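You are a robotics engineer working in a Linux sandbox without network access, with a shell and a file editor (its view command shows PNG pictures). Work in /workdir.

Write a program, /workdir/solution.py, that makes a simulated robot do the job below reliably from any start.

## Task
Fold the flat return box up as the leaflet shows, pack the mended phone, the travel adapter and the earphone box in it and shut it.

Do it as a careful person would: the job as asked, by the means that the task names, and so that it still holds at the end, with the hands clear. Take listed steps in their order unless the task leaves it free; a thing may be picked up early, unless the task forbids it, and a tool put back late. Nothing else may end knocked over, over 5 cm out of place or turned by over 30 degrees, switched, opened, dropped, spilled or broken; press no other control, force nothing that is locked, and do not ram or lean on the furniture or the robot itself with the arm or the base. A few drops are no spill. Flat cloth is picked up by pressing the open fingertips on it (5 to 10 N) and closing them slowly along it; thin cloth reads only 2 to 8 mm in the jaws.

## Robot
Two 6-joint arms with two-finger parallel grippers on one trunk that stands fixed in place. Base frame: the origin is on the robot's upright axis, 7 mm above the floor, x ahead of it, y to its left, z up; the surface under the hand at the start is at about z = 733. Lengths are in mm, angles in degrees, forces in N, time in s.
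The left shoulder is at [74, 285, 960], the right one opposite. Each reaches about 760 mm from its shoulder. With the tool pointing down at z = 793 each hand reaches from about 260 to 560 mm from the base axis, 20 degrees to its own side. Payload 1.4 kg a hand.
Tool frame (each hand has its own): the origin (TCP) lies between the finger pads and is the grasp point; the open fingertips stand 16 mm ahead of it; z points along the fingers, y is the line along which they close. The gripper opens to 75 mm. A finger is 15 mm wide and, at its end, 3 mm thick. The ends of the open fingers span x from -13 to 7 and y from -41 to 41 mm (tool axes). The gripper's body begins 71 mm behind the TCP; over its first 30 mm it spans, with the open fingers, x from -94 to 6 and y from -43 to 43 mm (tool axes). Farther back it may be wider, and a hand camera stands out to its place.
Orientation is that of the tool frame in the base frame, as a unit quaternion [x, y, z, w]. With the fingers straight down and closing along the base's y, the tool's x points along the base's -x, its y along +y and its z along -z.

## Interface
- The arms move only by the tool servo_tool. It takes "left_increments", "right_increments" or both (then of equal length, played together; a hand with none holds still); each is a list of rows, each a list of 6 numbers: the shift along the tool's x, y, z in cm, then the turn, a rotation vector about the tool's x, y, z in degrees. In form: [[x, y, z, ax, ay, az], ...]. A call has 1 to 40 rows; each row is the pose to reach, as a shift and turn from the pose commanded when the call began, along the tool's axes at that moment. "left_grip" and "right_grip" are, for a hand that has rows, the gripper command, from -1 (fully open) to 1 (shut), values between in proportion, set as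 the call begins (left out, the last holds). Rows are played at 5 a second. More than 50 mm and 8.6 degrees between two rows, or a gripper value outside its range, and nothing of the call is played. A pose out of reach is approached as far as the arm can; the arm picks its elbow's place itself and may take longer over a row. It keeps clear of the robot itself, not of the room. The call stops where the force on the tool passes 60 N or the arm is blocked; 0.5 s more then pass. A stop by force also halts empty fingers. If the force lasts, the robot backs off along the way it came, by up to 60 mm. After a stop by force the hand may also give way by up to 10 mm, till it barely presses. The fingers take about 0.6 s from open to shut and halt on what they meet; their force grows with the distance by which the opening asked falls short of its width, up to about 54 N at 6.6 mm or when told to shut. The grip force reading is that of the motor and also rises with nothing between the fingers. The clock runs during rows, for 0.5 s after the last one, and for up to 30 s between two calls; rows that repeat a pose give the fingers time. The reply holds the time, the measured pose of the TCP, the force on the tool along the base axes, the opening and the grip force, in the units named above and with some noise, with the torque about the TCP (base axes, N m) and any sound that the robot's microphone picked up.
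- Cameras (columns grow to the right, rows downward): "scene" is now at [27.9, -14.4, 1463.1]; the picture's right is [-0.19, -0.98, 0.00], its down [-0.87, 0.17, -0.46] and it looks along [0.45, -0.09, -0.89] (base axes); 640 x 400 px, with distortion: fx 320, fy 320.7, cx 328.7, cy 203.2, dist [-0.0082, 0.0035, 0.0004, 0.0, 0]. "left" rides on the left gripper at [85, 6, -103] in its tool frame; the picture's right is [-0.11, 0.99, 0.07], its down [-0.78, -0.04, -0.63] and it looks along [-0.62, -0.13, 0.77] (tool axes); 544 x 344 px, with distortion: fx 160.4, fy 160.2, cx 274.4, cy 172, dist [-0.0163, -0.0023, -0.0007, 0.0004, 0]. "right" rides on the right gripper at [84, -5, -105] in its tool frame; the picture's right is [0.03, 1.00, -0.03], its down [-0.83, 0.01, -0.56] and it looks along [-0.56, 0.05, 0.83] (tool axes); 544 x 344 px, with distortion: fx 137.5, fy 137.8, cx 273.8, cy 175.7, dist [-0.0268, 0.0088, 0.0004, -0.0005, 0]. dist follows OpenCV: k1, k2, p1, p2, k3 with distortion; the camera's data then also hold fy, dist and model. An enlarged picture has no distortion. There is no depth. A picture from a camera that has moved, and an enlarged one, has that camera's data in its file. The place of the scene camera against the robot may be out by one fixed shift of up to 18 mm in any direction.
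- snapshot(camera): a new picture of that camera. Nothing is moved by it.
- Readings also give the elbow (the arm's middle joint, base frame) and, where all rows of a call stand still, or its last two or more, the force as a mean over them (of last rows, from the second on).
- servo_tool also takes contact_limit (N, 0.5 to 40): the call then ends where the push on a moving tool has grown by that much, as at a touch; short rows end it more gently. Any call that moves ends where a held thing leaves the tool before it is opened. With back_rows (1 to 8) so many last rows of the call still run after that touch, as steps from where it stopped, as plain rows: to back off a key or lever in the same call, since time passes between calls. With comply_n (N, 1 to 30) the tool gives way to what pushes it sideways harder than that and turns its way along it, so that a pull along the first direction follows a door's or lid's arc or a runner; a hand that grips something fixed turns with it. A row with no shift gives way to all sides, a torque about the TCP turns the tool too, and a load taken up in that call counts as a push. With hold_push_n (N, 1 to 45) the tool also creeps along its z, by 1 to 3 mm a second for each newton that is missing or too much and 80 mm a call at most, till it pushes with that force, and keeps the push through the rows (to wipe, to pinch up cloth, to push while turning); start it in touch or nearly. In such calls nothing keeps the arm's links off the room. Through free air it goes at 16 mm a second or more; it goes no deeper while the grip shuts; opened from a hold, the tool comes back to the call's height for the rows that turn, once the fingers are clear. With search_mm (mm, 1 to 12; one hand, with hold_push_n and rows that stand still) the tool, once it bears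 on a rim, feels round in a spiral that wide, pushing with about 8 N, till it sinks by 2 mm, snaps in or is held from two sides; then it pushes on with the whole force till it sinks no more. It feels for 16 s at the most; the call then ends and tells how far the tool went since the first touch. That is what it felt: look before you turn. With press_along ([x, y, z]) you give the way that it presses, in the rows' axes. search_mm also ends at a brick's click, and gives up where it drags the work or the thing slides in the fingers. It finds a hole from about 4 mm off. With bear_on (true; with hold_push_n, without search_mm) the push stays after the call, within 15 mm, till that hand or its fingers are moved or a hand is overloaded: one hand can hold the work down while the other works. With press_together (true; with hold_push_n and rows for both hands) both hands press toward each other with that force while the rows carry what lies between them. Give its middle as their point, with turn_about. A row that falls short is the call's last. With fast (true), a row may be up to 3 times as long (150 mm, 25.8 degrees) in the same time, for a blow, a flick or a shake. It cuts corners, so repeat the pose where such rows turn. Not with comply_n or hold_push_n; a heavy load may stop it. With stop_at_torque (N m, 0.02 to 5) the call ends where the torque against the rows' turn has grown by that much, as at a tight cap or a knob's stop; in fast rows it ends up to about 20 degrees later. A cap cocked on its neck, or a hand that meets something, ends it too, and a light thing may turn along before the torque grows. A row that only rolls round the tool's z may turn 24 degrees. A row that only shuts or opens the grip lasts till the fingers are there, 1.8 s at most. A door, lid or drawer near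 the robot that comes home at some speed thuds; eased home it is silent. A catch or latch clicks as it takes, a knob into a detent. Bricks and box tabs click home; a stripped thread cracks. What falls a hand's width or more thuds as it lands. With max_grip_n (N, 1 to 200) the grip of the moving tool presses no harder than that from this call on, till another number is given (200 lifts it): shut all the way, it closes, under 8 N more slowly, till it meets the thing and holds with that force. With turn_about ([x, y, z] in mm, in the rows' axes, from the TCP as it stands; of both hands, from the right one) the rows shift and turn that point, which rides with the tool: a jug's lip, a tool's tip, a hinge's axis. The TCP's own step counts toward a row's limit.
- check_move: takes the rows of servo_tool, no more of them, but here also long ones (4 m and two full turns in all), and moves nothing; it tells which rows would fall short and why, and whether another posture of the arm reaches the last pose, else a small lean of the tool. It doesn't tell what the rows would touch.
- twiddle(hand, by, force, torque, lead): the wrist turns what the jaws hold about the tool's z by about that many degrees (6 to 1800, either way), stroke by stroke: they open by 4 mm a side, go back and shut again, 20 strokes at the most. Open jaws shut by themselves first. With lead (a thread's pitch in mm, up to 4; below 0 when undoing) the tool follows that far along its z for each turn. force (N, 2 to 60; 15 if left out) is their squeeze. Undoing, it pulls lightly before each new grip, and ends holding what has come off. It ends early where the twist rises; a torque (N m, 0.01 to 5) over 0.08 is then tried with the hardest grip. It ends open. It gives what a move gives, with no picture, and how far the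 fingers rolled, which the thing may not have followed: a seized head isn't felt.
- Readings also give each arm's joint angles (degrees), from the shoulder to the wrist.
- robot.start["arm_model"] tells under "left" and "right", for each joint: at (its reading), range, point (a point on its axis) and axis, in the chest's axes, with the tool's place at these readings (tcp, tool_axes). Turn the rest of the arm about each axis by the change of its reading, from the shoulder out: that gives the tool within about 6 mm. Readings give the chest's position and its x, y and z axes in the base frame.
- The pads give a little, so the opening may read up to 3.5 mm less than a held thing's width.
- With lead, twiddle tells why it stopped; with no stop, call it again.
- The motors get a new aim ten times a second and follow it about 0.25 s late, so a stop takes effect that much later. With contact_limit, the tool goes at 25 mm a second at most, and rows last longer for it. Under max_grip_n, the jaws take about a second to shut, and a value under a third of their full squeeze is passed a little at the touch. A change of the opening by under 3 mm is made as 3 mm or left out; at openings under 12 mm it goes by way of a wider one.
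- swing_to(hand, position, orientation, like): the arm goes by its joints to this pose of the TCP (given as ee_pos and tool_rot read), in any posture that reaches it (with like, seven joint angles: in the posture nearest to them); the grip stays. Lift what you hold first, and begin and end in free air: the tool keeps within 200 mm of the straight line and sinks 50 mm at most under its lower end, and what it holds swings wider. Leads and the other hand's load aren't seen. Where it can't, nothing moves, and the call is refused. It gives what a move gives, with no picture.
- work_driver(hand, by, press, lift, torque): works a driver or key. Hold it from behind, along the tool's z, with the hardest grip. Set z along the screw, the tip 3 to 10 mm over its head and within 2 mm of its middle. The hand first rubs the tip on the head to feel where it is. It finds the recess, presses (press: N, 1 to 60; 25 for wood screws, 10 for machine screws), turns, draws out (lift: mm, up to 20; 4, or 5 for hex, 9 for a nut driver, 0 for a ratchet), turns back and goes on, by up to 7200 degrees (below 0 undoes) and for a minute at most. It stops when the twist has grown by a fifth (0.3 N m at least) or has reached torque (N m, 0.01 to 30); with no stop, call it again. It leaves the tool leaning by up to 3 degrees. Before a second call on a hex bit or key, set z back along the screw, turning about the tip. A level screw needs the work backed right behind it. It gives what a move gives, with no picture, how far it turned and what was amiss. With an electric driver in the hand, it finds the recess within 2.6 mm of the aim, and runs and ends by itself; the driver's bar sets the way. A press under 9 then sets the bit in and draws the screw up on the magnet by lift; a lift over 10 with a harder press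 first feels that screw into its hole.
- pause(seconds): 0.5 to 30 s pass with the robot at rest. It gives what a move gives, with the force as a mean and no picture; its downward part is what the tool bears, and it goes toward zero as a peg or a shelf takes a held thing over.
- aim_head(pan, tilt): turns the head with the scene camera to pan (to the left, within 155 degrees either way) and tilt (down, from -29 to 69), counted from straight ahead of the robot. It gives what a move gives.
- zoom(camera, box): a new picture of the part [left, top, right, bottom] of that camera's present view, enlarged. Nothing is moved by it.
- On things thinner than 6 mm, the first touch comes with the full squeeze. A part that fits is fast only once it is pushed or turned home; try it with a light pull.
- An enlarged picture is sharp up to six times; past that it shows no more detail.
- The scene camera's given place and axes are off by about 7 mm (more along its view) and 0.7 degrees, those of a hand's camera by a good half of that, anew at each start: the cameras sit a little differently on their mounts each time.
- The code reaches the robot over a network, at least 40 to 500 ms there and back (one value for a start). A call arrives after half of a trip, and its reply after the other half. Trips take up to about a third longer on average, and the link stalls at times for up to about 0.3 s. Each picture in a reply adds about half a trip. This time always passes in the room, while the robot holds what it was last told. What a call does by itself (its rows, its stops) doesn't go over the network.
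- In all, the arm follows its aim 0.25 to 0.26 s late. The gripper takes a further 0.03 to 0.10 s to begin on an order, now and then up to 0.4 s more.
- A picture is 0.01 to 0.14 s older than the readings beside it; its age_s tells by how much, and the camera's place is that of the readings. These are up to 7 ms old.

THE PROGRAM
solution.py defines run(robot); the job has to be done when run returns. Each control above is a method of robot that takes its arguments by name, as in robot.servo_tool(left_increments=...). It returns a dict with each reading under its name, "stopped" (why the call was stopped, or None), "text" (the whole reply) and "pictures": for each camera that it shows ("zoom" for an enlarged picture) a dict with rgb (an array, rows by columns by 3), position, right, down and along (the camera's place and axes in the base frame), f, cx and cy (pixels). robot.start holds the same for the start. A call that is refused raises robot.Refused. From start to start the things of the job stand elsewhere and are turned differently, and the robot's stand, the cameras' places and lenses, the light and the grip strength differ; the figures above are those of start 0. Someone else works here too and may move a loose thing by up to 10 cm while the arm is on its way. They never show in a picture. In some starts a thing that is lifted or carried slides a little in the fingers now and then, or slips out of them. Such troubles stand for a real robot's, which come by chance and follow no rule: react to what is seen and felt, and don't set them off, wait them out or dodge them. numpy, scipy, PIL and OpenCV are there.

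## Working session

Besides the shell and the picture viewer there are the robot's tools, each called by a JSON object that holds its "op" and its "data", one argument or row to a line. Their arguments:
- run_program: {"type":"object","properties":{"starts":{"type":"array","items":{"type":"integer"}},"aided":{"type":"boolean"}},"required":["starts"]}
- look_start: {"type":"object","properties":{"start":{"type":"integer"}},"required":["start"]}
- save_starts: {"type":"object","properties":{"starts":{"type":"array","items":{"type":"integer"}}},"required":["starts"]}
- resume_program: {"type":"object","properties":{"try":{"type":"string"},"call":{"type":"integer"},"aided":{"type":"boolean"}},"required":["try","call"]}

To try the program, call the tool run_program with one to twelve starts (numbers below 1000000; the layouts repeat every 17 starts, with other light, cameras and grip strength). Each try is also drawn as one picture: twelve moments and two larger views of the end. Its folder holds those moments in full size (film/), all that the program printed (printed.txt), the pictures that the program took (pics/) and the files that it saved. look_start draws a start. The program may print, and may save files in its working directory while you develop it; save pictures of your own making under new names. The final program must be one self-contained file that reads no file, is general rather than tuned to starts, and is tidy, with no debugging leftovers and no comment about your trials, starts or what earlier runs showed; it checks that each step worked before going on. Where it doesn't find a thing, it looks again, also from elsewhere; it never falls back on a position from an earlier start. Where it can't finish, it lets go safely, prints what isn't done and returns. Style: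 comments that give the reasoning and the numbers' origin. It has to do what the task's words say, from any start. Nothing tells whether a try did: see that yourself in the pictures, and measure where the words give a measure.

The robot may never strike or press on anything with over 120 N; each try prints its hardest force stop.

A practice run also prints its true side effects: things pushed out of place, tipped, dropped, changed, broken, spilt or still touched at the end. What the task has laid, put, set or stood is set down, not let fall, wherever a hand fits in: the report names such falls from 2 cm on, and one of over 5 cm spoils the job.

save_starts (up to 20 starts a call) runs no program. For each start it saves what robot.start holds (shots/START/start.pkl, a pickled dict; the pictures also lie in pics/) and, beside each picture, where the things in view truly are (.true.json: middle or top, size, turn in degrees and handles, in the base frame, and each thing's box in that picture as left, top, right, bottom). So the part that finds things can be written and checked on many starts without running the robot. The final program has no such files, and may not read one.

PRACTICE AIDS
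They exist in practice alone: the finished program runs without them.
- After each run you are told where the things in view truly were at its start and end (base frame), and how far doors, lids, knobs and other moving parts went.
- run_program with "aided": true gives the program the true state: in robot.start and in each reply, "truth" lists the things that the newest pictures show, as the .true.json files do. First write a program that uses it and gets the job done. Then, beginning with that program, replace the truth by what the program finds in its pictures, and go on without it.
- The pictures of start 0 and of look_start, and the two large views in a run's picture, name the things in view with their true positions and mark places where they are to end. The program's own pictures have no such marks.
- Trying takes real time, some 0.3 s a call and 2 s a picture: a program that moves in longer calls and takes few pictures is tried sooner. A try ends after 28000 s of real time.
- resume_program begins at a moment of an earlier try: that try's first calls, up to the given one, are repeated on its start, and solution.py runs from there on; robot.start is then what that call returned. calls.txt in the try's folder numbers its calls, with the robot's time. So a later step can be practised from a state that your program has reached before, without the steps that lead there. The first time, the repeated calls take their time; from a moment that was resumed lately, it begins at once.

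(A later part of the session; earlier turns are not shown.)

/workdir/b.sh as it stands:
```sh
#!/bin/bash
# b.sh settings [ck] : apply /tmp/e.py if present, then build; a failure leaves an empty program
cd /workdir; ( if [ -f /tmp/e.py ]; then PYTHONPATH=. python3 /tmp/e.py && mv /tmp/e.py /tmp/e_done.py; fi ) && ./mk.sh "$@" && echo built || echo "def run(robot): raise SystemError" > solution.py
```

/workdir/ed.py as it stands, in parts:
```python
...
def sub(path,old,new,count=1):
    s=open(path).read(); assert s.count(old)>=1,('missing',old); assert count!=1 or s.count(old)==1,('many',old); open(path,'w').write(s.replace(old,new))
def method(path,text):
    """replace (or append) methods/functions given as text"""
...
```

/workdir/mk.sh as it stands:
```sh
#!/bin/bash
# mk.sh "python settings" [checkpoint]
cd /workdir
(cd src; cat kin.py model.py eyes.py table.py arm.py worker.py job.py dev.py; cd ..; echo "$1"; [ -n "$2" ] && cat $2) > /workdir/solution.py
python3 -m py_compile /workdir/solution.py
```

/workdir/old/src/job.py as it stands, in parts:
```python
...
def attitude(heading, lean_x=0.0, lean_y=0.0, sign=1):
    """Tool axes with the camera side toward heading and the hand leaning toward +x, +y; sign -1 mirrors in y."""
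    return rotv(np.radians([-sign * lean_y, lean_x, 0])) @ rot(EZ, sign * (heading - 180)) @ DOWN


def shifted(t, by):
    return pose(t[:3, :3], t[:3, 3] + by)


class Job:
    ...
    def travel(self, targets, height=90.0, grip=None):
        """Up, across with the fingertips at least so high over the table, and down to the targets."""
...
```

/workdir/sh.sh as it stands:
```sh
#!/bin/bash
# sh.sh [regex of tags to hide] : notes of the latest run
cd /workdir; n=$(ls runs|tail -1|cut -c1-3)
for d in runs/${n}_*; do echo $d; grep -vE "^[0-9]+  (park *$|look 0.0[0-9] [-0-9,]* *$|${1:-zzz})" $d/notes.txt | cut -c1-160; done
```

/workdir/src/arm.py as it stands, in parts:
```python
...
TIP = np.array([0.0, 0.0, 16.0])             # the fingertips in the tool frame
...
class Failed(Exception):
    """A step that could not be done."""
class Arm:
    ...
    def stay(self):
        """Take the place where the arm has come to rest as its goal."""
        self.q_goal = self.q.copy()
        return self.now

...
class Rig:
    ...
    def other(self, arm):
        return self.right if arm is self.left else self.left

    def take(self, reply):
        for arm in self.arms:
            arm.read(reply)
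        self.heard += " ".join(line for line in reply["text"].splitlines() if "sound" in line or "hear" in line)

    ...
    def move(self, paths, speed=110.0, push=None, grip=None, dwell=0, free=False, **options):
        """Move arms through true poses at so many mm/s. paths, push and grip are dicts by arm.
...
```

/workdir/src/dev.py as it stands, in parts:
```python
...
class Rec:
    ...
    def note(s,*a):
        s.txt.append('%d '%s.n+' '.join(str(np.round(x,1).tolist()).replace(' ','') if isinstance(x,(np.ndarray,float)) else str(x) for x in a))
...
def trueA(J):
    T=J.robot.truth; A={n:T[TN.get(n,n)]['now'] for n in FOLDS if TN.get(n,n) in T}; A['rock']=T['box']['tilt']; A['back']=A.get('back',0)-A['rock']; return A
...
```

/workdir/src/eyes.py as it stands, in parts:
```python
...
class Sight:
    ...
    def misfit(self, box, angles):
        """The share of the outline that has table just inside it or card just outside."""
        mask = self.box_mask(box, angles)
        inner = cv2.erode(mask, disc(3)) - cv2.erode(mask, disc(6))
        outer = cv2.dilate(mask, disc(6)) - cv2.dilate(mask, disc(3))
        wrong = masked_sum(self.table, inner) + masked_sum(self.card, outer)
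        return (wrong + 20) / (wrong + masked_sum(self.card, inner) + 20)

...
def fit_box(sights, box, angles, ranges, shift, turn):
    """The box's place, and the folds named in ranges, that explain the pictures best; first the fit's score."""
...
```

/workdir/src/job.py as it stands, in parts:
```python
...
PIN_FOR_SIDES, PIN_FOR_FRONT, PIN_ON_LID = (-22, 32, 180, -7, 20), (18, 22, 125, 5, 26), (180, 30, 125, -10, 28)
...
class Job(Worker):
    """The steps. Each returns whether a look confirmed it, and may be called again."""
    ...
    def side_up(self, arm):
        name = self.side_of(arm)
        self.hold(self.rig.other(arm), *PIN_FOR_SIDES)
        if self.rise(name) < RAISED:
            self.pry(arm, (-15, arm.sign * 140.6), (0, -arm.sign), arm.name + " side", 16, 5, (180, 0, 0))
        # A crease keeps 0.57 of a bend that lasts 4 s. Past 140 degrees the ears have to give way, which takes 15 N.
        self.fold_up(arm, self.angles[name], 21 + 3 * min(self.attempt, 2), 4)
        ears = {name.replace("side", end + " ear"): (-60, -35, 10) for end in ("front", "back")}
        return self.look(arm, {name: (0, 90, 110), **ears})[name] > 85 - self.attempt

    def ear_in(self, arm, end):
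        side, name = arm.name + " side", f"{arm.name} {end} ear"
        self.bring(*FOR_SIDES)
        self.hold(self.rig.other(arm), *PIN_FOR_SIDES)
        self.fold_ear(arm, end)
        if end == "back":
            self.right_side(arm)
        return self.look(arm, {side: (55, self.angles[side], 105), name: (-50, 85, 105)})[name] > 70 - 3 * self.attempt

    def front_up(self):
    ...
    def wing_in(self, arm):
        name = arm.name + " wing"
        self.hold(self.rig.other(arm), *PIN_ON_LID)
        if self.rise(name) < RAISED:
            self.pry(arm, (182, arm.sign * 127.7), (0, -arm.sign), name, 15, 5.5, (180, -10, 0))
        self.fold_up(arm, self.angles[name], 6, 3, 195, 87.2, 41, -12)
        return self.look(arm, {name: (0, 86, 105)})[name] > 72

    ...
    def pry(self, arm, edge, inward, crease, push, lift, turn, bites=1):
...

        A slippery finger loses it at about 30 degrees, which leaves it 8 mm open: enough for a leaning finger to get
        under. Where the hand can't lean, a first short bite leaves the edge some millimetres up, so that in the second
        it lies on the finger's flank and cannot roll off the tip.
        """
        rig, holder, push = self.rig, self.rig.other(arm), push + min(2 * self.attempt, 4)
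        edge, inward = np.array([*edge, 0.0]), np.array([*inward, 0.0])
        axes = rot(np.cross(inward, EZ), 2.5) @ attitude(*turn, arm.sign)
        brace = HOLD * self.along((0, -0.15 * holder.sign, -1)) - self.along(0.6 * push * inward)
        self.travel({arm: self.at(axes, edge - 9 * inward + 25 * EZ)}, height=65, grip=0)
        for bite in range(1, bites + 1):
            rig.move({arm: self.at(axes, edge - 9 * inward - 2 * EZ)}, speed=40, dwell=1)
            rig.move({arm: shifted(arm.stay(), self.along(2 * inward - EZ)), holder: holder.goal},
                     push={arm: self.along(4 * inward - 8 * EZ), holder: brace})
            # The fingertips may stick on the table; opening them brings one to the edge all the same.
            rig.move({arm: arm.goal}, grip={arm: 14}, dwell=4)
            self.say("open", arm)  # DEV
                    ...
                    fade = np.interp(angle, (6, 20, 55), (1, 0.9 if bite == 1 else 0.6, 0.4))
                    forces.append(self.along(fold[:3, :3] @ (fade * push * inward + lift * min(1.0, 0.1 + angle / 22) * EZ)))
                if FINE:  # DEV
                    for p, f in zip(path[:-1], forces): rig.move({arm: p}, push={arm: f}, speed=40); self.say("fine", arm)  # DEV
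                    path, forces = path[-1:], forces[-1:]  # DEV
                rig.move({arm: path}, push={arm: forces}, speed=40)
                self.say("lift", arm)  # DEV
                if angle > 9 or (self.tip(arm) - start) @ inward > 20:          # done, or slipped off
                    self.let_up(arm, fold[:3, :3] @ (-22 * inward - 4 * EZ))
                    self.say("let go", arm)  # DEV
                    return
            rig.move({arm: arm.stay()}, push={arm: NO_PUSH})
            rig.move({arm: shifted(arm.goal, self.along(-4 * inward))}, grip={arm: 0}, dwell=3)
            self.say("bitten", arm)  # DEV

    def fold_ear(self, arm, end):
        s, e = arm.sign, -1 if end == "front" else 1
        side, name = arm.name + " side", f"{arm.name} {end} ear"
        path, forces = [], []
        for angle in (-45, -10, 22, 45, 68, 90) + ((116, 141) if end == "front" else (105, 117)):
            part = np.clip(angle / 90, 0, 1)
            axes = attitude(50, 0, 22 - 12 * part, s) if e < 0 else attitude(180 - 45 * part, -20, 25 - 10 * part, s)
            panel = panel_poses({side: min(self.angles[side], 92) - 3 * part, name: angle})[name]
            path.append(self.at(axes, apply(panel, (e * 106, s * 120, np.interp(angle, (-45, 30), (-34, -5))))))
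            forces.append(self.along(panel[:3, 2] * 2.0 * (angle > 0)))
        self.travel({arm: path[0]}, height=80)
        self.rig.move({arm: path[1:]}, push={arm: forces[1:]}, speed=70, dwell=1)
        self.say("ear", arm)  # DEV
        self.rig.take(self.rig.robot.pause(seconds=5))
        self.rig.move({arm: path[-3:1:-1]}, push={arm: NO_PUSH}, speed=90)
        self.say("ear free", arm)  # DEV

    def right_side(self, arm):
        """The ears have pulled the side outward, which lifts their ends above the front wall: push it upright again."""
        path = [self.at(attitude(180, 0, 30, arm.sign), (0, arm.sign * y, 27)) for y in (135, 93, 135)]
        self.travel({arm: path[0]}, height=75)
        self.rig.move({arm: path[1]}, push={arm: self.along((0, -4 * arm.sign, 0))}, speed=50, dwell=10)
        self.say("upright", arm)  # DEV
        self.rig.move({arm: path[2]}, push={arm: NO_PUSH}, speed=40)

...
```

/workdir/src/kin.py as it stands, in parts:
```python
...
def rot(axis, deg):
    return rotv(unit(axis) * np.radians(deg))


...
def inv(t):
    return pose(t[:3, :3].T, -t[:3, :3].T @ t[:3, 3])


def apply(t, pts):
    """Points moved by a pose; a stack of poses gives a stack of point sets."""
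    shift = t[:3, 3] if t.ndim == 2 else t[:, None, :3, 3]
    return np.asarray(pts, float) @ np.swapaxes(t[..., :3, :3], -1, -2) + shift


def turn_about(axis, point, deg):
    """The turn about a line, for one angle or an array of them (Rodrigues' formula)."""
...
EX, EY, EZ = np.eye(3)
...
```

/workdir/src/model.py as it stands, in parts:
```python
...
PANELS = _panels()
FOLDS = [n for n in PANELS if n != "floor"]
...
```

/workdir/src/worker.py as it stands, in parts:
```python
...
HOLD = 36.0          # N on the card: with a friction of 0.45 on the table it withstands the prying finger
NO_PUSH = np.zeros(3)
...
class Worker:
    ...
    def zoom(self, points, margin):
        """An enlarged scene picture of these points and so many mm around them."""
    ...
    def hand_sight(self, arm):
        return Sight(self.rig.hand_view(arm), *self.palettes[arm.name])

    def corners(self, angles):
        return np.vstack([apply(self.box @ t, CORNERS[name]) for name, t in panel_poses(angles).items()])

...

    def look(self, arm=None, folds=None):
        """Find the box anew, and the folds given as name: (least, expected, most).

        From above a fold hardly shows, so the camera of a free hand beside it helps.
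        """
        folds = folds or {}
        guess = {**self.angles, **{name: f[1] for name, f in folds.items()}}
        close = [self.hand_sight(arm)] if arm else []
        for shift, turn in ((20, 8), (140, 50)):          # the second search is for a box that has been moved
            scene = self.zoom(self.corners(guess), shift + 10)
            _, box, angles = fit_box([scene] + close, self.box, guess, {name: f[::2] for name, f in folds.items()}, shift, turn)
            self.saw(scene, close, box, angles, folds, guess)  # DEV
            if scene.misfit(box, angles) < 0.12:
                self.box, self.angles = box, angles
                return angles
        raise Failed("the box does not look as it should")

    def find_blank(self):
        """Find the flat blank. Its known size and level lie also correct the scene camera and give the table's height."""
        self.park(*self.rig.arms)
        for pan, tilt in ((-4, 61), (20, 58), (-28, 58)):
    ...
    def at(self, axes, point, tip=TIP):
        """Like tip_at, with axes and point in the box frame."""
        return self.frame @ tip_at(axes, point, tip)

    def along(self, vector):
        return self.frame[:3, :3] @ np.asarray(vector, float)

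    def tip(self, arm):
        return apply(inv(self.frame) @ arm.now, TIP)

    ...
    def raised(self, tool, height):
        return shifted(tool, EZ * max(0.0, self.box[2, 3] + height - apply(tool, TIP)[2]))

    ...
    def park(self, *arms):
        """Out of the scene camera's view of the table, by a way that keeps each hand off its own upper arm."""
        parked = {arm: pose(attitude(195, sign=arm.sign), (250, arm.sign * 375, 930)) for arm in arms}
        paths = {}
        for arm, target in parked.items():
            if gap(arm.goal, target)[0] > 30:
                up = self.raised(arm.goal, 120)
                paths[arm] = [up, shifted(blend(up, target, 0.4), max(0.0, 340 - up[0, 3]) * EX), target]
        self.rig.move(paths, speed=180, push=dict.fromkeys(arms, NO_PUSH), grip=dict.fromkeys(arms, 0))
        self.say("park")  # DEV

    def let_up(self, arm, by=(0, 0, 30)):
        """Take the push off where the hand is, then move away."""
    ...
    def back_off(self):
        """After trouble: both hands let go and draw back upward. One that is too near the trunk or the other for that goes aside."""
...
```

```bash
cd /workdir; cat ed.py; cat > /tmp/e.py <<'EOF'
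from ed import *
J='src/job.py'; W='src/worker.py'
sub(J,"# A crease keeps 0.57 of a bend that lasts 4 s.","# A crease keeps 0.55 of a bend that lasts 2 s.")
sub(J,"21 + 3 * min(self.attempt, 2), 4)","21 + 3 * min(self.attempt, 2), 2)")
sub(J,"""            path.append(self.at(axes, apply(panel, (e * 106, s * 120, np.interp(angle, (-45, 30), (-34, -5))))))
""","""            # A low push tips the side in least: the ear's corner would else dip into the seams that it passes over.
            path.append(self.at(axes, apply(panel, (e * 106, s * np.interp(angle, (45, 90), (107, 120)), np.interp(angle, (-45, 30), (-34, -5))))))
""")
sub(J,"""        self.rig.take(self.rig.robot.pause(seconds=5))
        self.rig.move({arm: path[-3:1:-1]}, push={arm: NO_PUSH}, speed=90)
        self.say("ear free", arm)  # DEV
""","""        self.rig.take(self.rig.robot.pause(seconds=5))
        lack = np.linalg.norm(apply(arm.now, TIP) - apply(arm.goal, TIP))
        self.rig.move({arm: path[-3:1:-1]}, push={arm: NO_PUSH}, speed=90)
        self.say("ear free %.0f" % lack, arm)  # DEV
        return lack < 22
""")
sub(J,"""        self.fold_ear(arm, end)
        if end == "back":
            self.right_side(arm)
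        return self.look(arm, {side: (55, self.angles[side], 105), name: (-50, 85, 105)})[name] > 70 - 3 * self.attempt
""","""        through = self.fold_ear(arm, end)
        if end == "back":
            self.right_side(arm)
        seen = self.look(arm, {side: (55, self.angles[side], 105), name: (-50, 82 if through else 20, 105)})
        return through and seen[name] > 70 - 3 * self.attempt
""")
sub(J,"""                    self.let_up(arm, fold[:3, :3] @ (-22 * inward - 4 * EZ))
""","""                    self.let_up(arm, fold[:3, :3] @ (-22 * inward - 4 * EZ))
                    rig.move({holder: holder.goal}, push={holder: pin})
""")
sub(J,"""        brace = HOLD * self.along(""","""        pin, brace = holder.push, HOLD * self.along(""")
method(W,'''    def look(self, arm=None, folds=None):
        """Find the box anew, and the folds given as name: (least, expected, most).

        From above a fold hardly shows, so the camera of a free hand beside it helps. If the model doesn't fit, the box
        may have been moved, or else another fold has changed.
        """
        folds = folds or {}
        guess = {**self.angles, **{name: f[1] for name, f in folds.items()}}
        asked = {name: f[::2] for name, f in folds.items()}
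        worked = {name: (-50 if "ear" in name else 0, 125) for name in FOLDS if self.angles[name]}
        close = [self.hand_sight(arm)] if arm else []
        for shift, turn, free in ((20, 8, asked), (140, 50, asked), (140, 50, {**worked, **asked})):
            scene = self.zoom(self.corners(guess), shift + 10)
            _, box, angles = fit_box([scene] + close, self.box, guess, free, shift, turn)
            self.saw(scene, close, box, angles, {n: (f[0], guess[n], f[1]) for n, f in free.items()}, guess)  # DEV
            if scene.misfit(box, angles) < 0.12:
                self.box, self.angles = box, angles
                return angles
        raise Failed("the box does not look as it should")
''')
EOF
./b.sh "LAST=7;TRIES=2" runs/048_start21/ck_01_125.txt
```

```text
import re
def sub(path,old,new,count=1):
    s=open(path).read(); assert s.count(old)>=1,('missing',old); assert count!=1 or s.count(old)==1,('many',old); open(path,'w').write(s.replace(old,new))
def method(path,text):
    """replace (or append) methods/functions given as text"""
    s=open(path).read(); ind=re.match(r'\n*( *)',text).group(1)
    for part in re.split(r'\n+(?=%sdef )'%ind,'\n'+text.strip('\n'))[1:]:
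        name=re.match(r' *def (\w+)',part).group(1)
        m=re.search(r'^%sdef %s\(.*?\n(?=\n*(?:^ {0,%d}\S|\Z))'%(ind,name,len(ind)),s,re.S|re.M)
        s=s[:m.start()]+part+'\n'+s[m.end():] if m else s.rstrip('\n')+'\n\n'+('' if ind else '\n')+part+'\n'
    open(path,'w').write(s)

def drop(path,name,ind='    '):
    s=open(path).read()
    m=re.search(r'^%sdef %s\(.*?\n(?=\n*(?:^ {0,%d}\S|\Z))\n?'%(ind,name,len(ind)),s,re.S|re.M); assert m,name
    open(path,'w').write(s[:m.start()]+s[m.end():])
built
```

{"op": "resume_program", "data": {
  "try": "048_start21",
  "call": 125,
  "aided": true
}}

```text
start 21: the program ran to its end; ended at 518 s after 127 calls; force stops 0; side effects: none; picture: runs/068_start21/film.png
truly, at the start (base frame, mm): flat return box middle [418.0, -38.0, 739.0], turned -88.0 degrees; mended phone middle [517.0, 209.0, 746.0], turned -16.0 degrees; flat return box inside top [419.0, -38.0, 741.0], turned -88.0 degrees; travel adapter middle [469.0, -274.0, 749.0], turned 77.0 degrees; earphone box middle [380.0, -263.0, 748.0], turned -22.0 degrees; flat return box left front ear middle [316.0, 74.0, 739.0], turned to -0.0 degrees (shut 90.0, open 0.0); flat return box inner wall middle [266.0, -43.0, 739.0], turned to -0.0 degrees (shut 90.0, open 0.0); flat return box wall top middle [294.0, -42.0, 739.0], turned to -0.0 degrees (shut 90.0, open 0.0); flat return box front wall middle [322.0, -41.0, 739.0], turned to -0.0 degrees (shut 90.0, open 0.0); flat return box left side middle [414.0, 78.0, 739.0], turned to 0.0 degrees (shut 90.0, open 0.0); flat return box right front ear middle [324.0, -157.0, 739.0], turned to -0.0 degrees (shut 90.0, open 0.0); flat return box right side middle [422.0, -154.0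, 739.0], turned to 0.0 degrees (shut 90.0, open 0.0); flat return box left back ear middle [509.0, 81.0, 739.0], turned to 0.0 degrees (shut 90.0, open 0.0); blue charging lead middle [332.0, 285.0, 740.0]; narrow blue plug middle [436.0, 229.0, 742.0], turned -77.0 degrees; flat return box back wall middle [514.0, -35.0, 739.0], turned to -0.0 degrees (shut 90.0, open 0.0)
truly, at the end (base frame, mm): flat return box middle [444.0, -7.0, 739.0], turned -91.0 degrees; mended phone middle [517.0, 209.0, 746.0], turned -16.0 degrees; flat return box inside top [446.0, -7.0, 741.0], turned -91.0 degrees; travel adapter middle [469.0, -274.0, 749.0], turned 77.0 degrees; earphone box middle [380.0, -263.0, 748.0], turned -22.0 degrees; blue charging lead middle [332.0, 285.0, 740.0]; green charging lead middle [353.0, 463.0, 740.0]; narrow green plug middle [426.0, 401.0, 742.0], turned -122.0 degrees; wide blue plug middle [431.0, 330.0, 742.0], turned -89.0 degrees; wide green plug middle [474.0, 462.0, 742.0], turned -86.0 degrees; narrow blue plug middle [436.0, 229.0, 742.0], turned -77.0 degrees; flat return box right front ear middle [375.0, -68.0, 764.0], turned to 89.6 degrees (shut 90.0, open 0.0); flat return box right side middle [443.0, -98.0, 764.0], turned to 89.3 degrees (shut 90.0, open 0.0); flat return box left front ear middle [377.0, 57.0, 764.0], turned to 89.6 degrees (shut 90.0, open 0.0); flat return box left side middle [446.0, 85.0, 764.0], turned to 90.2 degrees (shut 90.0, open 0.0); charger switch middle [601.0, 519.0, 801.0], slid to 0.0 (shut 0.0, open 14.0)
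truly, parts that move: flat return box left front ear turns from 90 (shut) to 0 (open) degrees: -0 at the start, -78.3 to 145 on the way, 89.6 at the end; flat return box inner wall turns from 90 (shut) to 0 (open) degrees: -0 at the start, -0 to 108.5 on the way, 88.8 at the end; flat return box wall top turns from 90 (shut) to 0 (open) degrees: -0 at the start, -0 to 98.3 on the way, 90.4 at the end; flat return box front wall turns from 90 (shut) to 0 (open) degrees: -0 at the start, -0 to 90.6 on the way, 89.4 at the end; flat return box left side turns from 90 (shut) to 0 (open) degrees: 0 at the start, 0 to 161 on the way, 90.2 at the end; flat return box right front ear turns from 90 (shut) to 0 (open) degrees: -0 at the start, -76.5 to 152.7 on the way, 89.6 at the end; flat return box right side turns from 90 (shut) to 0 (open) degrees: 0 at the start, 0 to 160.4 on the way, 89.3 at the end; flat return box left back ear turns from 90 (shut) to 0 (open) degrees: 0 at the start, -78.3 to 147.9 on the way, 86.1 at the end
```

```bash
cd /workdir; ./sh.sh "open|bear|let go|hold|free"
```

```text
runs/068_start21
125  # 1 side_up 428,-13,0
135  lift l -17,146,-1 F 2,15,-2 w13 
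136  lift l -12,79,41 F 0,-1,-1 w14 ls=15 
140  up l 2,57,22 F -2,10,22 ls=148 lfe=-27 lbe=-27 
141  folded l 2,53,13 F -2,7,18 ls=161 lfe=-78 lbe=-78 
144  look 0.01 1,0,0 ls 89/89 lfe -41/-40 lbe -41/-40
144  # 2 side_up 428,-13,0
155  lift r -16,-143,3 F 0,-15,-2 w13 
156  lift r -17,-83,39 F -1,2,-1 w14 rs=14 
160  up r -2,-61,21 F -1,-8,22 rs=146 rfe=-22 rbe=-22 
161  folded r -2,-57,13 F 0,-6,18 rs=160 rfe=-76 rbe=-76 
164  look 0.01 1,0,0 rs 87/88 rfe -37/-38 rbe -39/-38
164  # 3 ear_in 428,-14,0
166  ear r -42,-72,32 F -2,-1,1 rs=82 rfe=153 
168  ear free 7 r -111,-90,14 F 1,1,-1 rfe=89 
170  look 0.01 1,1,0 rs 82/82 rfe 88/89
170  # 4 ear_in 429,-14,0
172  ear r 53,-67,34 F 3,1,1 rs=89 rbe=150 
174  ear free 7 r 106,-92,18 F 1,-1,1 rs=84 rbe=87 
176  upright r 0,-92,30 F -3,-5,2 rs=92 
179  look 0.01 1,-1,0 rs 89/89 rbe 88/87
179  # 5 ear_in 429,-15,0
186  ear l -39,69,33 F -2,1,1 ls=85 lfe=145 
188  ear free 6 l -109,90,15 F 1,-1,-1 ls=82 lfe=84 
190  look 0.01 1,0,0 ls 82/82 lfe 78/84
190  # 6 ear_in 429,-15,0
192  ear l 52,67,33 F 4,-1,0 ls=91 lbe=148 
194  ear free 8 l 106,91,15 F 1,0,1 ls=86 lbe=86 
196  upright l 2,93,28 F -4,6,2 ls=92 
199  look 0.01 1,0,0 ls 92/90 lbe 86/86
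199  # 7 front_up 428,-13,0
210  lift l -180,53,11 F -11,1,-1 w13 
212  bitten l -187,55,9 F 2,0,-1 
217  lift l -178,51,13 F -11,1,-1 w13 top=3 inner=3 BOX 4,-1,-1 
218  lift l -127,51,89 F -4,1,0 w14 front=48 top=12 inner=10 ls=88 BOX 4,-1,-1 
222  look 0.01 1,0,0 front 14/19 top 8/-0
224  front up l -91,52,77 F -2,0,-2 front=73 top=6 inner=4 lfe=87 
225  roll l -95,52,77 F 0,0,-1 w30 front=82 
226  roll l -95,52,77 F -3,3,2 w64 front=90 top=8 lfe=90 
227  roll l -86,52,75 F -7,1,1 w63 top=19 inner=12 
228  roll l -71,53,63 F -5,1,2 w64 top=52 lfe=93 rfe=92 
229  roll l -58,54,50 F -2,1,4 w64 top=76 
230  roll l -47,56,35 F -1,-1,3 w58 top=92 ls=90 
231  roll l -50,56,25 F -3,0,5 w45 top=98 inner=26 lfe=90 
232  roll l -55,56,16 F -3,0,5 w33 inner=48 
233  roll l -58,55,14 F -5,1,5 w24 inner=60 rfe=90 
234  roll l -61,55,15 F -5,0,6 w21 top=91 inner=70 
239  above r -68,-50,68 F 1,1,-1 top=74 inner=106 
241  press r -68,-52,52 F -1,-1,14 top=81 inner=100 heard: click, click
242  press r -68,-53,51 F -1,-1,24 top=84 inner=96 
243  press r -72,-56,44 F 0,-1,30 top=90 inner=90 
244  press r -72,-56,43 F 0,0,41 
245  pressed r -69,-56,72 F 0,0,-1 
249  off l -69,55,113 F 0,1,-1 w40 
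251 LOOK! 0.01 0,0,0 ls 90/90 lfe 85/90 rs 89/89 rfe 85/90 front 92/89 top 74/90 inner 100/89
252  end 
```

```bash
cd /workdir; ls runs/068_start21/ck*; ./b.sh "TRIES=2" runs/068_start21/ck_08_251.txt
```

```text
runs/068_start21/ck_02_144.txt
runs/068_start21/ck_03_164.txt
runs/068_start21/ck_04_170.txt
runs/068_start21/ck_05_179.txt
runs/068_start21/ck_06_190.txt
runs/068_start21/ck_07_199.txt
runs/068_start21/ck_08_251.txt
built
```

{"op": "resume_program", "data": {
  "try": "068_start21",
  "call": 251,
  "aided": true
}}

```text
start 21: the program ran to its end; ended at 567 s after 21 calls; force stops 0; side effects: none; picture: runs/069_start21/film.png
truly, at the start (base frame, mm): flat return box middle [418.0, -38.0, 739.0], turned -88.0 degrees; mended phone middle [517.0, 209.0, 746.0], turned -16.0 degrees; flat return box inside top [419.0, -38.0, 741.0], turned -88.0 degrees; travel adapter middle [469.0, -274.0, 749.0], turned 77.0 degrees; earphone box middle [380.0, -263.0, 748.0], turned -22.0 degrees; flat return box left front ear middle [316.0, 74.0, 739.0], turned to -0.0 degrees (shut 90.0, open 0.0); flat return box inner wall middle [266.0, -43.0, 739.0], turned to -0.0 degrees (shut 90.0, open 0.0); flat return box wall top middle [294.0, -42.0, 739.0], turned to -0.0 degrees (shut 90.0, open 0.0); flat return box front wall middle [322.0, -41.0, 739.0], turned to -0.0 degrees (shut 90.0, open 0.0); flat return box left side middle [414.0, 78.0, 739.0], turned to 0.0 degrees (shut 90.0, open 0.0); flat return box right front ear middle [324.0, -157.0, 739.0], turned to -0.0 degrees (shut 90.0, open 0.0); flat return box right side middle [422.0, -154.0, 739.0], turned to 0.0 degrees (shut 90.0, open 0.0); flat return box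 left back ear middle [509.0, 81.0, 739.0], turned to 0.0 degrees (shut 90.0, open 0.0); blue charging lead middle [332.0, 285.0, 740.0]; narrow blue plug middle [436.0, 229.0, 742.0], turned -77.0 degrees; flat return box back wall middle [514.0, -35.0, 739.0], turned to -0.0 degrees (shut 90.0, open 0.0)
truly, at the end (base frame, mm): flat return box middle [290.0, -282.0, 753.0], turned -106.0 degrees; mended phone middle [517.0, 209.0, 746.0], turned -16.0 degrees; flat return box inside top [291.0, -283.0, 755.0], turned -106.0 degrees; flat return box right side middle [263.0, -372.0, 768.0], turned to 89.3 degrees (shut 90.0, open 0.0); flat return box right back ear middle [337.0, -365.0, 775.0], turned to 87.1 degrees (shut 90.0, open 0.0); flat return box wall top middle [220.0, -267.0, 798.0], turned to 90.4 degrees (shut 90.0, open 0.0); flat return box inner wall middle [226.0, -266.0, 774.0], turned to 88.8 degrees (shut 90.0, open 0.0); flat return box front wall middle [219.0, -264.0, 774.0], turned to 89.4 degrees (shut 90.0, open 0.0); flat return box back wall middle [382.0, -308.0, 758.0], turned to -1.1 degrees (shut 90.0, open 0.0); flat return box left back ear middle [372.0, -242.0, 788.0], turned to 85.9 degrees (shut 90.0, open 0.0); blue charging lead middle [332.0, 285.0, 740.0]; flat return box left front ear middle [239.0, -206.0, 780.0], turned to 89.6 degrees (shut 90.0, open 0.0); green charging lead middle [353.0, 463.0, 740.0]; flat return box left side middle [312.0, -197.0, 787.0], turned to 90.2 degrees (shut 90.0, open 0.0); narrow green plug middle [426.0, 401.0, 742.0], turned -122.0 degrees; wide blue plug middle [431.0, 330.0, 742.0], turned -89.0 degrees
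truly, parts that move: flat return box left front ear turns from 90 (shut) to 0 (open) degrees: -0 at the start, -78.3 to 145 on the way, 89.6 at the end; flat return box inner wall turns from 90 (shut) to 0 (open) degrees: -0 at the start, -0 to 108.5 on the way, 88.8 at the end; flat return box wall top turns from 90 (shut) to 0 (open) degrees: -0 at the start, -0 to 98.3 on the way, 90.4 at the end; flat return box front wall turns from 90 (shut) to 0 (open) degrees: -0 at the start, -0 to 90.6 on the way, 89.4 at the end; flat return box left side turns from 90 (shut) to 0 (open) degrees: 0 at the start, 0 to 161 on the way, 90.2 at the end; flat return box right front ear turns from 90 (shut) to 0 (open) degrees: -0 at the start, -76.5 to 152.7 on the way, 89.6 at the end; flat return box right side turns from 90 (shut) to 0 (open) degrees: 0 at the start, 0 to 160.4 on the way, 89.3 at the end; flat return box left back ear turns from 90 (shut) to 0 (open) degrees: 0 at the start, -78.3 to 147.9 on the way, 85.9 at the end
```

```bash
cd /workdir; ./sh.sh "open|bear|let go|free"
```

```text
runs/069_start21
251  # 8 back_up 433,-13,-1
254  pinch r -3,-90,26 F -1,-1,2 w2 
255  brought r -4,-91,26 F 2,-1,4 w2 
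257  park back=-2 BOX -45,-285,-15 
258 LOOK! 1.00 -6,273,11 ls 99/90 rs 98/89
259 LOOK! 0.69 -129,115,-35 ls 99/90 rs 95/89
260 LOOK! 0.69 -129,115,-35 front 79/89 top 113/90 inner 64/89 ls 100/90 lfe 88/90 lbe 77/86 rs 100/89 rfe 56/90 rbe 65/87
260 AT back_up:1114 bring:1045 look:871
261 AGAIN back_up the box does not look as it should
264  hold r 169,-29,-7 F 0,-8,31 back=-8 rock=7 BOX -47,-284,-16 heard: thud
265 LOOK! 1.00 -9,272,8
266 LOOK! 0.74 -130,112,-34
267 LOOK! 0.74 -129,112,-34 front 90/89 top 78/90 inner 93/89 ls 108/90 lfe 85/90 lbe 92/86 rs 95/89 rfe 45/90 rbe 76/87
267 AT back_up:1115 hold:1016 look:871
270 AGAIN back_up the box does not look as it should
270 GAVE UP 8 folding the back wall up
271  park BOX -47,-284,-16 
272  end BOX -47,-284,-16 
```

```bash
cd /workdir; cat > /tmp/e.py <<'EOF'
from ed import *
J='src/job.py'; W='src/worker.py'
sub(W,"""                up = self.raised(arm.goal, 120)
""","""                up = self.raised(arm.goal, 120)
                if arm.width > 3 and self.tip(arm)[2] < 100:          # shutting down there might pinch something
                    self.rig.move({arm: up}, push={arm: NO_PUSH})
""")
EOF
./b.sh "TRIES=2" runs/068_start21/ck_08_251.txt
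```

```text
built
```

{"op": "resume_program", "data": {
  "try": "068_start21",
  "call": 251,
  "aided": true
}}

```text
start 21: the program ran to its end; ended at 664 s after 57 calls; force stops 0; side effects: none; picture: runs/070_start21/film.png
truly, at the start (base frame, mm): flat return box middle [418.0, -38.0, 739.0], turned -88.0 degrees; mended phone middle [517.0, 209.0, 746.0], turned -16.0 degrees; flat return box inside top [419.0, -38.0, 741.0], turned -88.0 degrees; travel adapter middle [469.0, -274.0, 749.0], turned 77.0 degrees; earphone box middle [380.0, -263.0, 748.0], turned -22.0 degrees; flat return box left front ear middle [316.0, 74.0, 739.0], turned to -0.0 degrees (shut 90.0, open 0.0); flat return box inner wall middle [266.0, -43.0, 739.0], turned to -0.0 degrees (shut 90.0, open 0.0); flat return box wall top middle [294.0, -42.0, 739.0], turned to -0.0 degrees (shut 90.0, open 0.0); flat return box front wall middle [322.0, -41.0, 739.0], turned to -0.0 degrees (shut 90.0, open 0.0); flat return box left side middle [414.0, 78.0, 739.0], turned to 0.0 degrees (shut 90.0, open 0.0); flat return box right front ear middle [324.0, -157.0, 739.0], turned to -0.0 degrees (shut 90.0, open 0.0); flat return box right side middle [422.0, -154.0, 739.0], turned to 0.0 degrees (shut 90.0, open 0.0); flat return box left back ear middle [509.0, 81.0, 739.0], turned to 0.0 degrees (shut 90.0, open 0.0); blue charging lead middle [332.0, 285.0, 740.0]; narrow blue plug middle [436.0, 229.0, 742.0], turned -77.0 degrees; flat return box back wall middle [514.0, -35.0, 739.0], turned to -0.0 degrees (shut 90.0, open 0.0)
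truly, at the end (base frame, mm): flat return box middle [355.0, 2.0, 788.0], turned -91.0 degrees; mended phone middle [517.0, 209.0, 746.0], turned -16.0 degrees; travel adapter middle [469.0, -274.0, 749.0], turned 77.0 degrees; earphone box middle [380.0, -263.0, 748.0], turned -22.0 degrees; blue charging lead middle [332.0, 285.0, 740.0]; green charging lead middle [353.0, 463.0, 740.0]; narrow green plug middle [426.0, 401.0, 742.0], turned -122.0 degrees; wide blue plug middle [431.0, 330.0, 742.0], turned -89.0 degrees; wide green plug middle [474.0, 462.0, 742.0], turned -86.0 degrees; narrow blue plug middle [436.0, 229.0, 742.0], turned -77.0 degrees; flat return box right side middle [371.0, -90.0, 806.0], turned to 89.3 degrees (shut 90.0, open 0.0); flat return box left side middle [373.0, 93.0, 806.0], turned to 90.1 degrees (shut 90.0, open 0.0); flat return box right back ear middle [422.0, -63.0, 759.0], turned to 86.6 degrees (shut 90.0, open 0.0); flat return box front wall middle [320.0, 2.0, 856.0], turned to 89.4 degrees (shut 90.0, open 0.0); flat return box wall top middle [339.0, 2.0, 871.0], turned to 90.2 degrees (shut 90.0, open 0.0); flat return box left back ear middle [423.0, 65.0, 758.0], turned to 86.5 degrees (shut 90.0, open 0.0)
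truly, parts that move: flat return box left front ear turns from 90 (shut) to 0 (open) degrees: -0 at the start, -0 to -0 on the way, -0 at the end; flat return box inner wall turns from 90 (shut) to 0 (open) degrees: -0 at the start, -0 to 88.9 on the way, 88.9 at the end; flat return box wall top turns from 90 (shut) to 0 (open) degrees: -0 at the start, -0 to 90.4 on the way, 90.2 at the end; flat return box front wall turns from 90 (shut) to 0 (open) degrees: -0 at the start, -0 to 90.5 on the way, 89.4 at the end; flat return box left side turns from 90 (shut) to 0 (open) degrees: 0 at the start, 0 to 90.2 on the way, 90.1 at the end; flat return box right front ear turns from 90 (shut) to 0 (open) degrees: -0 at the start, -0 to -0 on the way, -0 at the end; flat return box right side turns from 90 (shut) to 0 (open) degrees: 0 at the start, 0 to 89.3 on the way, 89.3 at the end; flat return box left back ear turns from 90 (shut) to 0 (open) degrees: 0 at the start, 0 to 89.7 on the way, 86.5 at the end
```

```bash
cd /workdir; ./sh.sh "open|bear|let go|free"
```

```text
runs/070_start21
251  # 8 back_up 433,-13,-1
254  pinch r -3,-90,28 F -1,-1,2 w2 
255  brought r -4,-90,28 F 2,-1,6 w2 
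259  look 0.01 0,-1,0 ls 91/90 rs 89/89
262  hold r 167,-28,-4 F 2,-8,30 
265  at front l -73,40,39 F -9,1,2 
266  rock l 104,40,145 F -1,-1,6 lbe=90 rbe=90 rock=90 
270  rocked l 40,192,141 F -2,0,0 lbe=87 rbe=87 rock=43 
272  look 0.01 0,0,0 rock 44/43
272  # 9 wing_in 324,-4,-1
278  lift l 180,131,4 F 2,14,-1 w13 lw=4 
279  lift l 179,55,37 F 0,1,0 w14 lw=0 
283  up l 183,57,3 F -3,0,3 
284  folded l 183,57,3 F -4,0,3 
284 AT wing_in:1126 fold_up:1572
287 AGAIN wing_in the finger has slipped off the card
290  hold r 168,-29,-4 F 2,-7,29 
297  lift l 179,130,4 F 1,17,0 w13 lw=4 
298  lift l 181,49,40 F 0,-1,0 w14 lw=0 
302  up l 184,56,3 F -3,0,2 
303  folded l 185,56,3 F -3,0,3 
303 AT wing_in:1126 fold_up:1572
306 AGAIN wing_in the finger has slipped off the card
306 GAVE UP 9 folding the left wing in
308  end 
```

```bash
cd /workdir; cat > /tmp/e.py <<'EOF'
from ed import *
J='src/job.py'; W='src/worker.py'
sub(J,"name, 15, 5.5, (180, -10, 0))","name, 15, 5.5, (180, -10, 0), bites=1 + self.attempt % 2)")
EOF
./b.sh "TRIES=2;FINE=True" runs/070_start21/ck_09_272.txt
```

```text
built
```

{"op": "resume_program", "data": {
  "try": "070_start21",
  "call": 272,
  "aided": true
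}}

```text
start 21: the program ran to its end; ended at 667 s after 57 calls; force stops 0; side effects: none; picture: runs/071_start21/film.png
truly, at the start (base frame, mm): flat return box middle [418.0, -38.0, 739.0], turned -88.0 degrees; mended phone middle [517.0, 209.0, 746.0], turned -16.0 degrees; flat return box inside top [419.0, -38.0, 741.0], turned -88.0 degrees; travel adapter middle [469.0, -274.0, 749.0], turned 77.0 degrees; earphone box middle [380.0, -263.0, 748.0], turned -22.0 degrees; flat return box left front ear middle [316.0, 74.0, 739.0], turned to -0.0 degrees (shut 90.0, open 0.0); flat return box inner wall middle [266.0, -43.0, 739.0], turned to -0.0 degrees (shut 90.0, open 0.0); flat return box wall top middle [294.0, -42.0, 739.0], turned to -0.0 degrees (shut 90.0, open 0.0); flat return box front wall middle [322.0, -41.0, 739.0], turned to -0.0 degrees (shut 90.0, open 0.0); flat return box left side middle [414.0, 78.0, 739.0], turned to 0.0 degrees (shut 90.0, open 0.0); flat return box right front ear middle [324.0, -157.0, 739.0], turned to -0.0 degrees (shut 90.0, open 0.0); flat return box right side middle [422.0, -154.0, 739.0], turned to 0.0 degrees (shut 90.0, open 0.0); flat return box left back ear middle [509.0, 81.0, 739.0], turned to 0.0 degrees (shut 90.0, open 0.0); blue charging lead middle [332.0, 285.0, 740.0]; narrow blue plug middle [436.0, 229.0, 742.0], turned -77.0 degrees; flat return box back wall middle [514.0, -35.0, 739.0], turned to -0.0 degrees (shut 90.0, open 0.0)
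truly, at the end (base frame, mm): flat return box middle [355.0, 2.0, 788.0], turned -91.0 degrees; mended phone middle [517.0, 209.0, 746.0], turned -16.0 degrees; flat return box inside top [357.0, 2.0, 788.0], turned -91.0 degrees; travel adapter middle [469.0, -274.0, 749.0], turned 77.0 degrees; earphone box middle [380.0, -263.0, 748.0], turned -22.0 degrees; blue charging lead middle [332.0, 285.0, 740.0]; green charging lead middle [353.0, 463.0, 740.0]; narrow green plug middle [426.0, 401.0, 742.0], turned -122.0 degrees; wide blue plug middle [431.0, 330.0, 742.0], turned -89.0 degrees; wide green plug middle [474.0, 462.0, 742.0], turned -86.0 degrees; narrow blue plug middle [436.0, 229.0, 742.0], turned -77.0 degrees; flat return box right side middle [371.0, -90.0, 806.0], turned to 89.3 degrees (shut 90.0, open 0.0); flat return box left side middle [373.0, 93.0, 806.0], turned to 90.1 degrees (shut 90.0, open 0.0); flat return box right back ear middle [422.0, -63.0, 759.0], turned to 86.6 degrees (shut 90.0, open 0.0); flat return box front wall middle [320.0, 2.0, 856.0], turned to 89.4 degrees (shut 90.0, open 0.0); flat return box wall top middle [339.0, 2.0, 871.0], turned to 90.2 degrees (shut 90.0, open 0.0)
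truly, parts that move: flat return box left front ear turns from 90 (shut) to 0 (open) degrees: -0 at the start, -0 to -0 on the way, -0 at the end; flat return box inner wall turns from 90 (shut) to 0 (open) degrees: -0 at the start, -0 to -0 on the way, -0 at the end; flat return box wall top turns from 90 (shut) to 0 (open) degrees: -0 at the start, -0 to 90.4 on the way, 90.2 at the end; flat return box front wall turns from 90 (shut) to 0 (open) degrees: -0 at the start, -0 to 90.5 on the way, 89.4 at the end; flat return box left side turns from 90 (shut) to 0 (open) degrees: 0 at the start, 0 to 90.2 on the way, 90.1 at the end; flat return box right front ear turns from 90 (shut) to 0 (open) degrees: -0 at the start, -0 to -0 on the way, -0 at the end; flat return box right side turns from 90 (shut) to 0 (open) degrees: 0 at the start, 0 to 89.3 on the way, 89.3 at the end; flat return box left back ear turns from 90 (shut) to 0 (open) degrees: 0 at the start, 0 to 89.7 on the way, 86.5 at the end
```

```bash
cd /workdir; ./sh.sh "let go|free"
```

```text
runs/071_start21
272  # 9 wing_in 324,-4,-1
276  open l 180,136,-1 F -2,7,13 w13 
277  bear l 179,132,0 F -1,16,12 w13 
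278  fine l 180,132,1 F 3,13,1 w13 
279  fine l 180,132,2 F 3,14,0 w13 
280  lift l 180,131,2 F 0,15,-1 w13 lw=2 
281  fine l 180,131,3 F -1,14,-1 w13 
282  fine l 180,131,7 F 0,15,-1 w13 lw=8 
283  fine l 180,130,10 F 0,15,-2 w13 lw=12 
284 STOP stopped in row 1 (left hand): the arm was blocked; the commanded pose is now the measured one []
284 AT wing_in:1125 pry:1188 move:747 play:716
289 AGAIN wing_in a move was cut short: stopped in row 1 (left hand): the arm was blocked; the commanded pose is now the measured one
292  hold r 170,-29,-4 F 0,-6,29 lw=0 
297  open l 179,137,-1 F -1,7,13 w13 
298  bear l 178,131,0 F -4,18,8 w13 
299  fine l 179,131,1 F 4,15,0 w13 
300  fine l 179,131,1 F 1,16,0 w13 
301  lift l 179,131,2 F 1,16,0 w13 lw=2 
303  bitten l 178,137,0 F 3,0,0 
306  open l 184,137,-1 F -2,7,11 w13 lw=-0 
307  bear l 183,132,0 F -1,17,10 w13 
308  fine l 183,130,1 F -4,17,0 w13 
309  fine l 183,130,2 F -3,18,0 w13 
310  lift l 184,130,4 F -1,17,-1 w13 lw=3 
311  fine l 184,130,8 F 2,14,-1 w13 lw=9 
312  fine l 184,130,9 F 0,13,-1 w13 
313  fine l 184,131,11 F -1,12,-3 w13 lw=13 
314  fine l 185,48,40 F 0,0,-1 w14 lw=0 
315  fine l 186,49,40 F 2,-1,-1 w14 
316  fine l 185,49,40 F 0,0,-2 w14 
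317  fine l 185,50,41 F -2,1,-1 w14 
318  fine l 184,53,40 F 0,1,0 w14 
319  lift l 184,54,42 F -1,1,0 w14 
323  up l 185,56,3 F -3,0,3 
324  folded l 185,56,3 F -3,0,2 
324 AT wing_in:1126 fold_up:1572
327 AGAIN wing_in the finger has slipped off the card
327 GAVE UP 9 folding the left wing in
329  end 
```

```bash
cd /workdir; cat > exp/w1.py <<'EOF'
def pry2(self, arm, edge, inward, crease, push, lift, turn, roll, hold, speed):
        rig, holder = self.rig, self.rig.other(arm)
        edge, inward = np.array([*edge, 0.0]), np.array([*inward, 0.0])
        ax = lambda l: rot(np.cross(inward, EZ), 2.5+l) @ attitude(*turn, arm.sign)
        axes=ax(0)
        pin, brace = holder.push, hold * self.along((0, -0.15 * holder.sign, -1)) - self.along(0.5 * push * inward)
        self.travel({arm: self.at(axes, edge - 9 * inward + 25 * EZ)}, height=65, grip=0)
        rig.move({arm: self.at(axes, edge - 9 * inward - 2 * EZ)}, speed=40, dwell=1)
        rig.move({arm: shifted(arm.stay(), self.along(2 * inward - EZ)), holder: holder.goal},
                 push={arm: self.along(4 * inward - 8 * EZ), holder: brace})
        rig.move({arm: arm.goal}, grip={arm: 14}, dwell=4)
        rig.move({arm: shifted(arm.stay(), self.along(inward))}, push={arm: self.along(push * inward - 7 * EZ)}, dwell=1)
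        lean=lambda: np.degrees(np.arcsin((inv(self.frame)@arm.now)[:3,2]@inward))
        self.say("bear %.1f"%lean(), arm); self.say('h',holder)
        corner=np.array([0,-9.5*arm.sign,16])
        start, (_, point, axis, _) = self.tip(arm)+axes@(corner-TIP), PANELS[crease]
        for angles in ((0.5, 2, 4, 6), (9,13,17,22,27,32)):
            path, forces = [], []
            for angle in angles:
                fold = turn_about(axis, (*point, 0), angle)
                path.append(self.at(ax(min(roll,2*angle)), start + apply(fold, edge) - edge, corner))
                forces.append(self.along(fold[:3, :3] @ (push * inward + lift * min(1.0, 0.1 + angle / 22) * EZ)))
            rig.move({arm: path}, push={arm: forces}, speed=speed)
            self.say("lift %.1f"%lean(), arm)
        self.let_up(arm, fold[:3, :3] @ (-22 * inward - 4 * EZ))
        rig.move({holder: holder.goal}, push={holder: pin})
        self.say("let go", arm)
def wing_in(self,arm):
    self.hold(self.rig.other(arm), *PIN_ON_LID)
    for push,lift,roll,hold in ((15,5.5,12,36),(18,5.5,12,42),(21,6,0,45),(21,6,12,45)):
        self.robot.note('TEST',push,lift,roll,hold)
        try: pry2(self,arm,(182,127.7),(0,-1),'left wing',push,lift,(180,-10,0),roll,hold,40)
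        except Failed: self.back_off(); self.hold(self.rig.other(arm), *PIN_ON_LID)
        if trueA(self)['left wing']>5: break
Job.wing_in=wing_in; TRIES=1
EOF
./b.sh "$(cat exp/w1.py)" runs/070_start21/ck_09_272.txt; sed -n '/def swing_lid/,/def press_home/p' src/job.py | grep -v DEV | head -36
```

```text
built
    def swing_lid(self, arm, angles, overlap):
        """Hook over the flap's end and draw the lid through these pairs of back wall and lid angles."""
        now, flap = (self.angles["back"], self.angles["lid"]), self.angles["flap"]
        target = self.on_flap(arm, *now, flap, overlap, 15)
        self.travel({arm: target}, height=apply(inv(self.box) @ target, TIP)[2] + overlap + 25, grip=0)
        self.rig.move({arm: self.on_flap(arm, *now, flap, overlap, -4)}, push={arm: self.along((-2, 0, 0))}, speed=50, dwell=1)
        for a in [a for a in angles if sum(a) > sum(now) + 8]:
            target = self.on_flap(arm, *a, flap + 8, overlap)
            x, _, z = apply(inv(self.box) @ target, TIP)
            self.rig.move({arm: target}, push={arm: self.along((-1.8 * (x + HALF_X) / z, 0, -1.8))}, speed=50)

    def plant(self, arm, x, lean):
        """Stand the shut fingers on the table against a wall of the box, as a stop for it."""
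        axes, y = attitude(90, lean, 35, arm.sign), arm.sign * 3
        self.travel({arm: self.at(axes, (x + 8 * np.sign(x), y, 12))}, height=75, grip=0)
        self.rig.move({arm: [self.at(axes, (x, y, z)) for z in (9, 1)]}, speed=35, dwell=1)
        self.rig.move({arm: arm.stay()}, push={arm: -12 * EZ}, dwell=1)

    def shut(self):
        rig, (arm, stop) = self.rig, self.rig.arms
        self.park(stop)
        self.look_at_lid()
        self.plant(stop, -75, -16)
        self.swing_lid(arm, [(55, 10), (70, 15), (85, 20), (90, 30)], 16)
        rig.move({arm: arm.stay()}, push={arm: self.along((-1, 0, -2))})
        self.let_up(stop, (-10, -40, 8))
        axes = attitude(90, 0, 35, stop.sign)
        rig.move({stop: [self.at(axes, p) for p in ((-90, -150, 50), (20, -170, 75))]}, dwell=1)
        self.look(stop, {"back": (50, 90, 100), "lid": (0, 31, 70), "flap": (40, 68, 100)})
        rig.move({stop: [self.at(axes, p) for p in ((110, -150, 75), (110, -40, 75))]})
        self.plant(stop, 94, 0)
        self.tuck(arm)
        self.let_up(stop, (12, -10, 80))
        self.press_home(stop)
        self.park(stop)
        self.travel({arm: self.at(attitude(110, -10, 35), (-30, 130, 60))}, height=90)
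```

{"op": "resume_program", "data": {
  "try": "070_start21",
  "call": 272,
  "aided": true
}}

```text
start 21: the program ran to its end; ended at 671 s after 51 calls; force stops 0; side effects: none; picture: runs/072_start21/film.png
truly, at the start (base frame, mm): flat return box middle [418.0, -38.0, 739.0], turned -88.0 degrees; mended phone middle [517.0, 209.0, 746.0], turned -16.0 degrees; flat return box inside top [419.0, -38.0, 741.0], turned -88.0 degrees; travel adapter middle [469.0, -274.0, 749.0], turned 77.0 degrees; earphone box middle [380.0, -263.0, 748.0], turned -22.0 degrees; flat return box left front ear middle [316.0, 74.0, 739.0], turned to -0.0 degrees (shut 90.0, open 0.0); flat return box inner wall middle [266.0, -43.0, 739.0], turned to -0.0 degrees (shut 90.0, open 0.0); flat return box wall top middle [294.0, -42.0, 739.0], turned to -0.0 degrees (shut 90.0, open 0.0); flat return box front wall middle [322.0, -41.0, 739.0], turned to -0.0 degrees (shut 90.0, open 0.0); flat return box left side middle [414.0, 78.0, 739.0], turned to 0.0 degrees (shut 90.0, open 0.0); flat return box right front ear middle [324.0, -157.0, 739.0], turned to -0.0 degrees (shut 90.0, open 0.0); flat return box right side middle [422.0, -154.0, 739.0], turned to 0.0 degrees (shut 90.0, open 0.0); flat return box left back ear middle [509.0, 81.0, 739.0], turned to 0.0 degrees (shut 90.0, open 0.0); blue charging lead middle [332.0, 285.0, 740.0]; narrow blue plug middle [436.0, 229.0, 742.0], turned -77.0 degrees; flat return box back wall middle [514.0, -35.0, 739.0], turned to -0.0 degrees (shut 90.0, open 0.0)
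truly, at the end (base frame, mm): flat return box middle [342.0, 2.0, 786.0], turned -91.0 degrees; mended phone middle [517.0, 209.0, 746.0], turned -16.0 degrees; travel adapter middle [469.0, -274.0, 749.0], turned 77.0 degrees; earphone box middle [380.0, -263.0, 748.0], turned -22.0 degrees; blue charging lead middle [332.0, 285.0, 740.0]; green charging lead middle [353.0, 463.0, 740.0]; narrow green plug middle [426.0, 401.0, 742.0], turned -122.0 degrees; wide blue plug middle [431.0, 330.0, 742.0], turned -89.0 degrees; wide green plug middle [474.0, 462.0, 742.0], turned -86.0 degrees; narrow blue plug middle [436.0, 229.0, 742.0], turned -77.0 degrees; flat return box right side middle [356.0, -91.0, 805.0], turned to 89.3 degrees (shut 90.0, open 0.0); flat return box left side middle [361.0, 93.0, 805.0], turned to 90.1 degrees (shut 90.0, open 0.0); flat return box right back ear middle [410.0, -64.0, 759.0], turned to 86.3 degrees (shut 90.0, open 0.0); flat return box wall top middle [322.0, 2.0, 868.0], turned to 90.2 degrees (shut 90.0, open 0.0); flat return box front wall middle [304.0, 3.0, 852.0], turned to 89.4 degrees (shut 90.0, open 0.0); flat return box left back ear middle [413.0, 64.0, 759.0], turned to 86.3 degrees (shut 90.0, open 0.0)
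truly, parts that move: flat return box left front ear turns from 90 (shut) to 0 (open) degrees: -0 at the start, -0 to -0 on the way, -0 at the end; flat return box inner wall turns from 90 (shut) to 0 (open) degrees: -0 at the start, -0 to 88.9 on the way, 88.9 at the end; flat return box wall top turns from 90 (shut) to 0 (open) degrees: -0 at the start, -0 to 90.3 on the way, 90.2 at the end; flat return box front wall turns from 90 (shut) to 0 (open) degrees: -0 at the start, -0 to 89.4 on the way, 89.4 at the end; flat return box left side turns from 90 (shut) to 0 (open) degrees: 0 at the start, 0 to 90.1 on the way, 90.1 at the end; flat return box right front ear turns from 90 (shut) to 0 (open) degrees: -0 at the start, -0 to -0 on the way, -0 at the end; flat return box right side turns from 90 (shut) to 0 (open) degrees: 0 at the start, 0 to 89.3 on the way, 89.3 at the end; flat return box left back ear turns from 90 (shut) to 0 (open) degrees: 0 at the start, 0 to 86.6 on the way, 86.3 at the end
```

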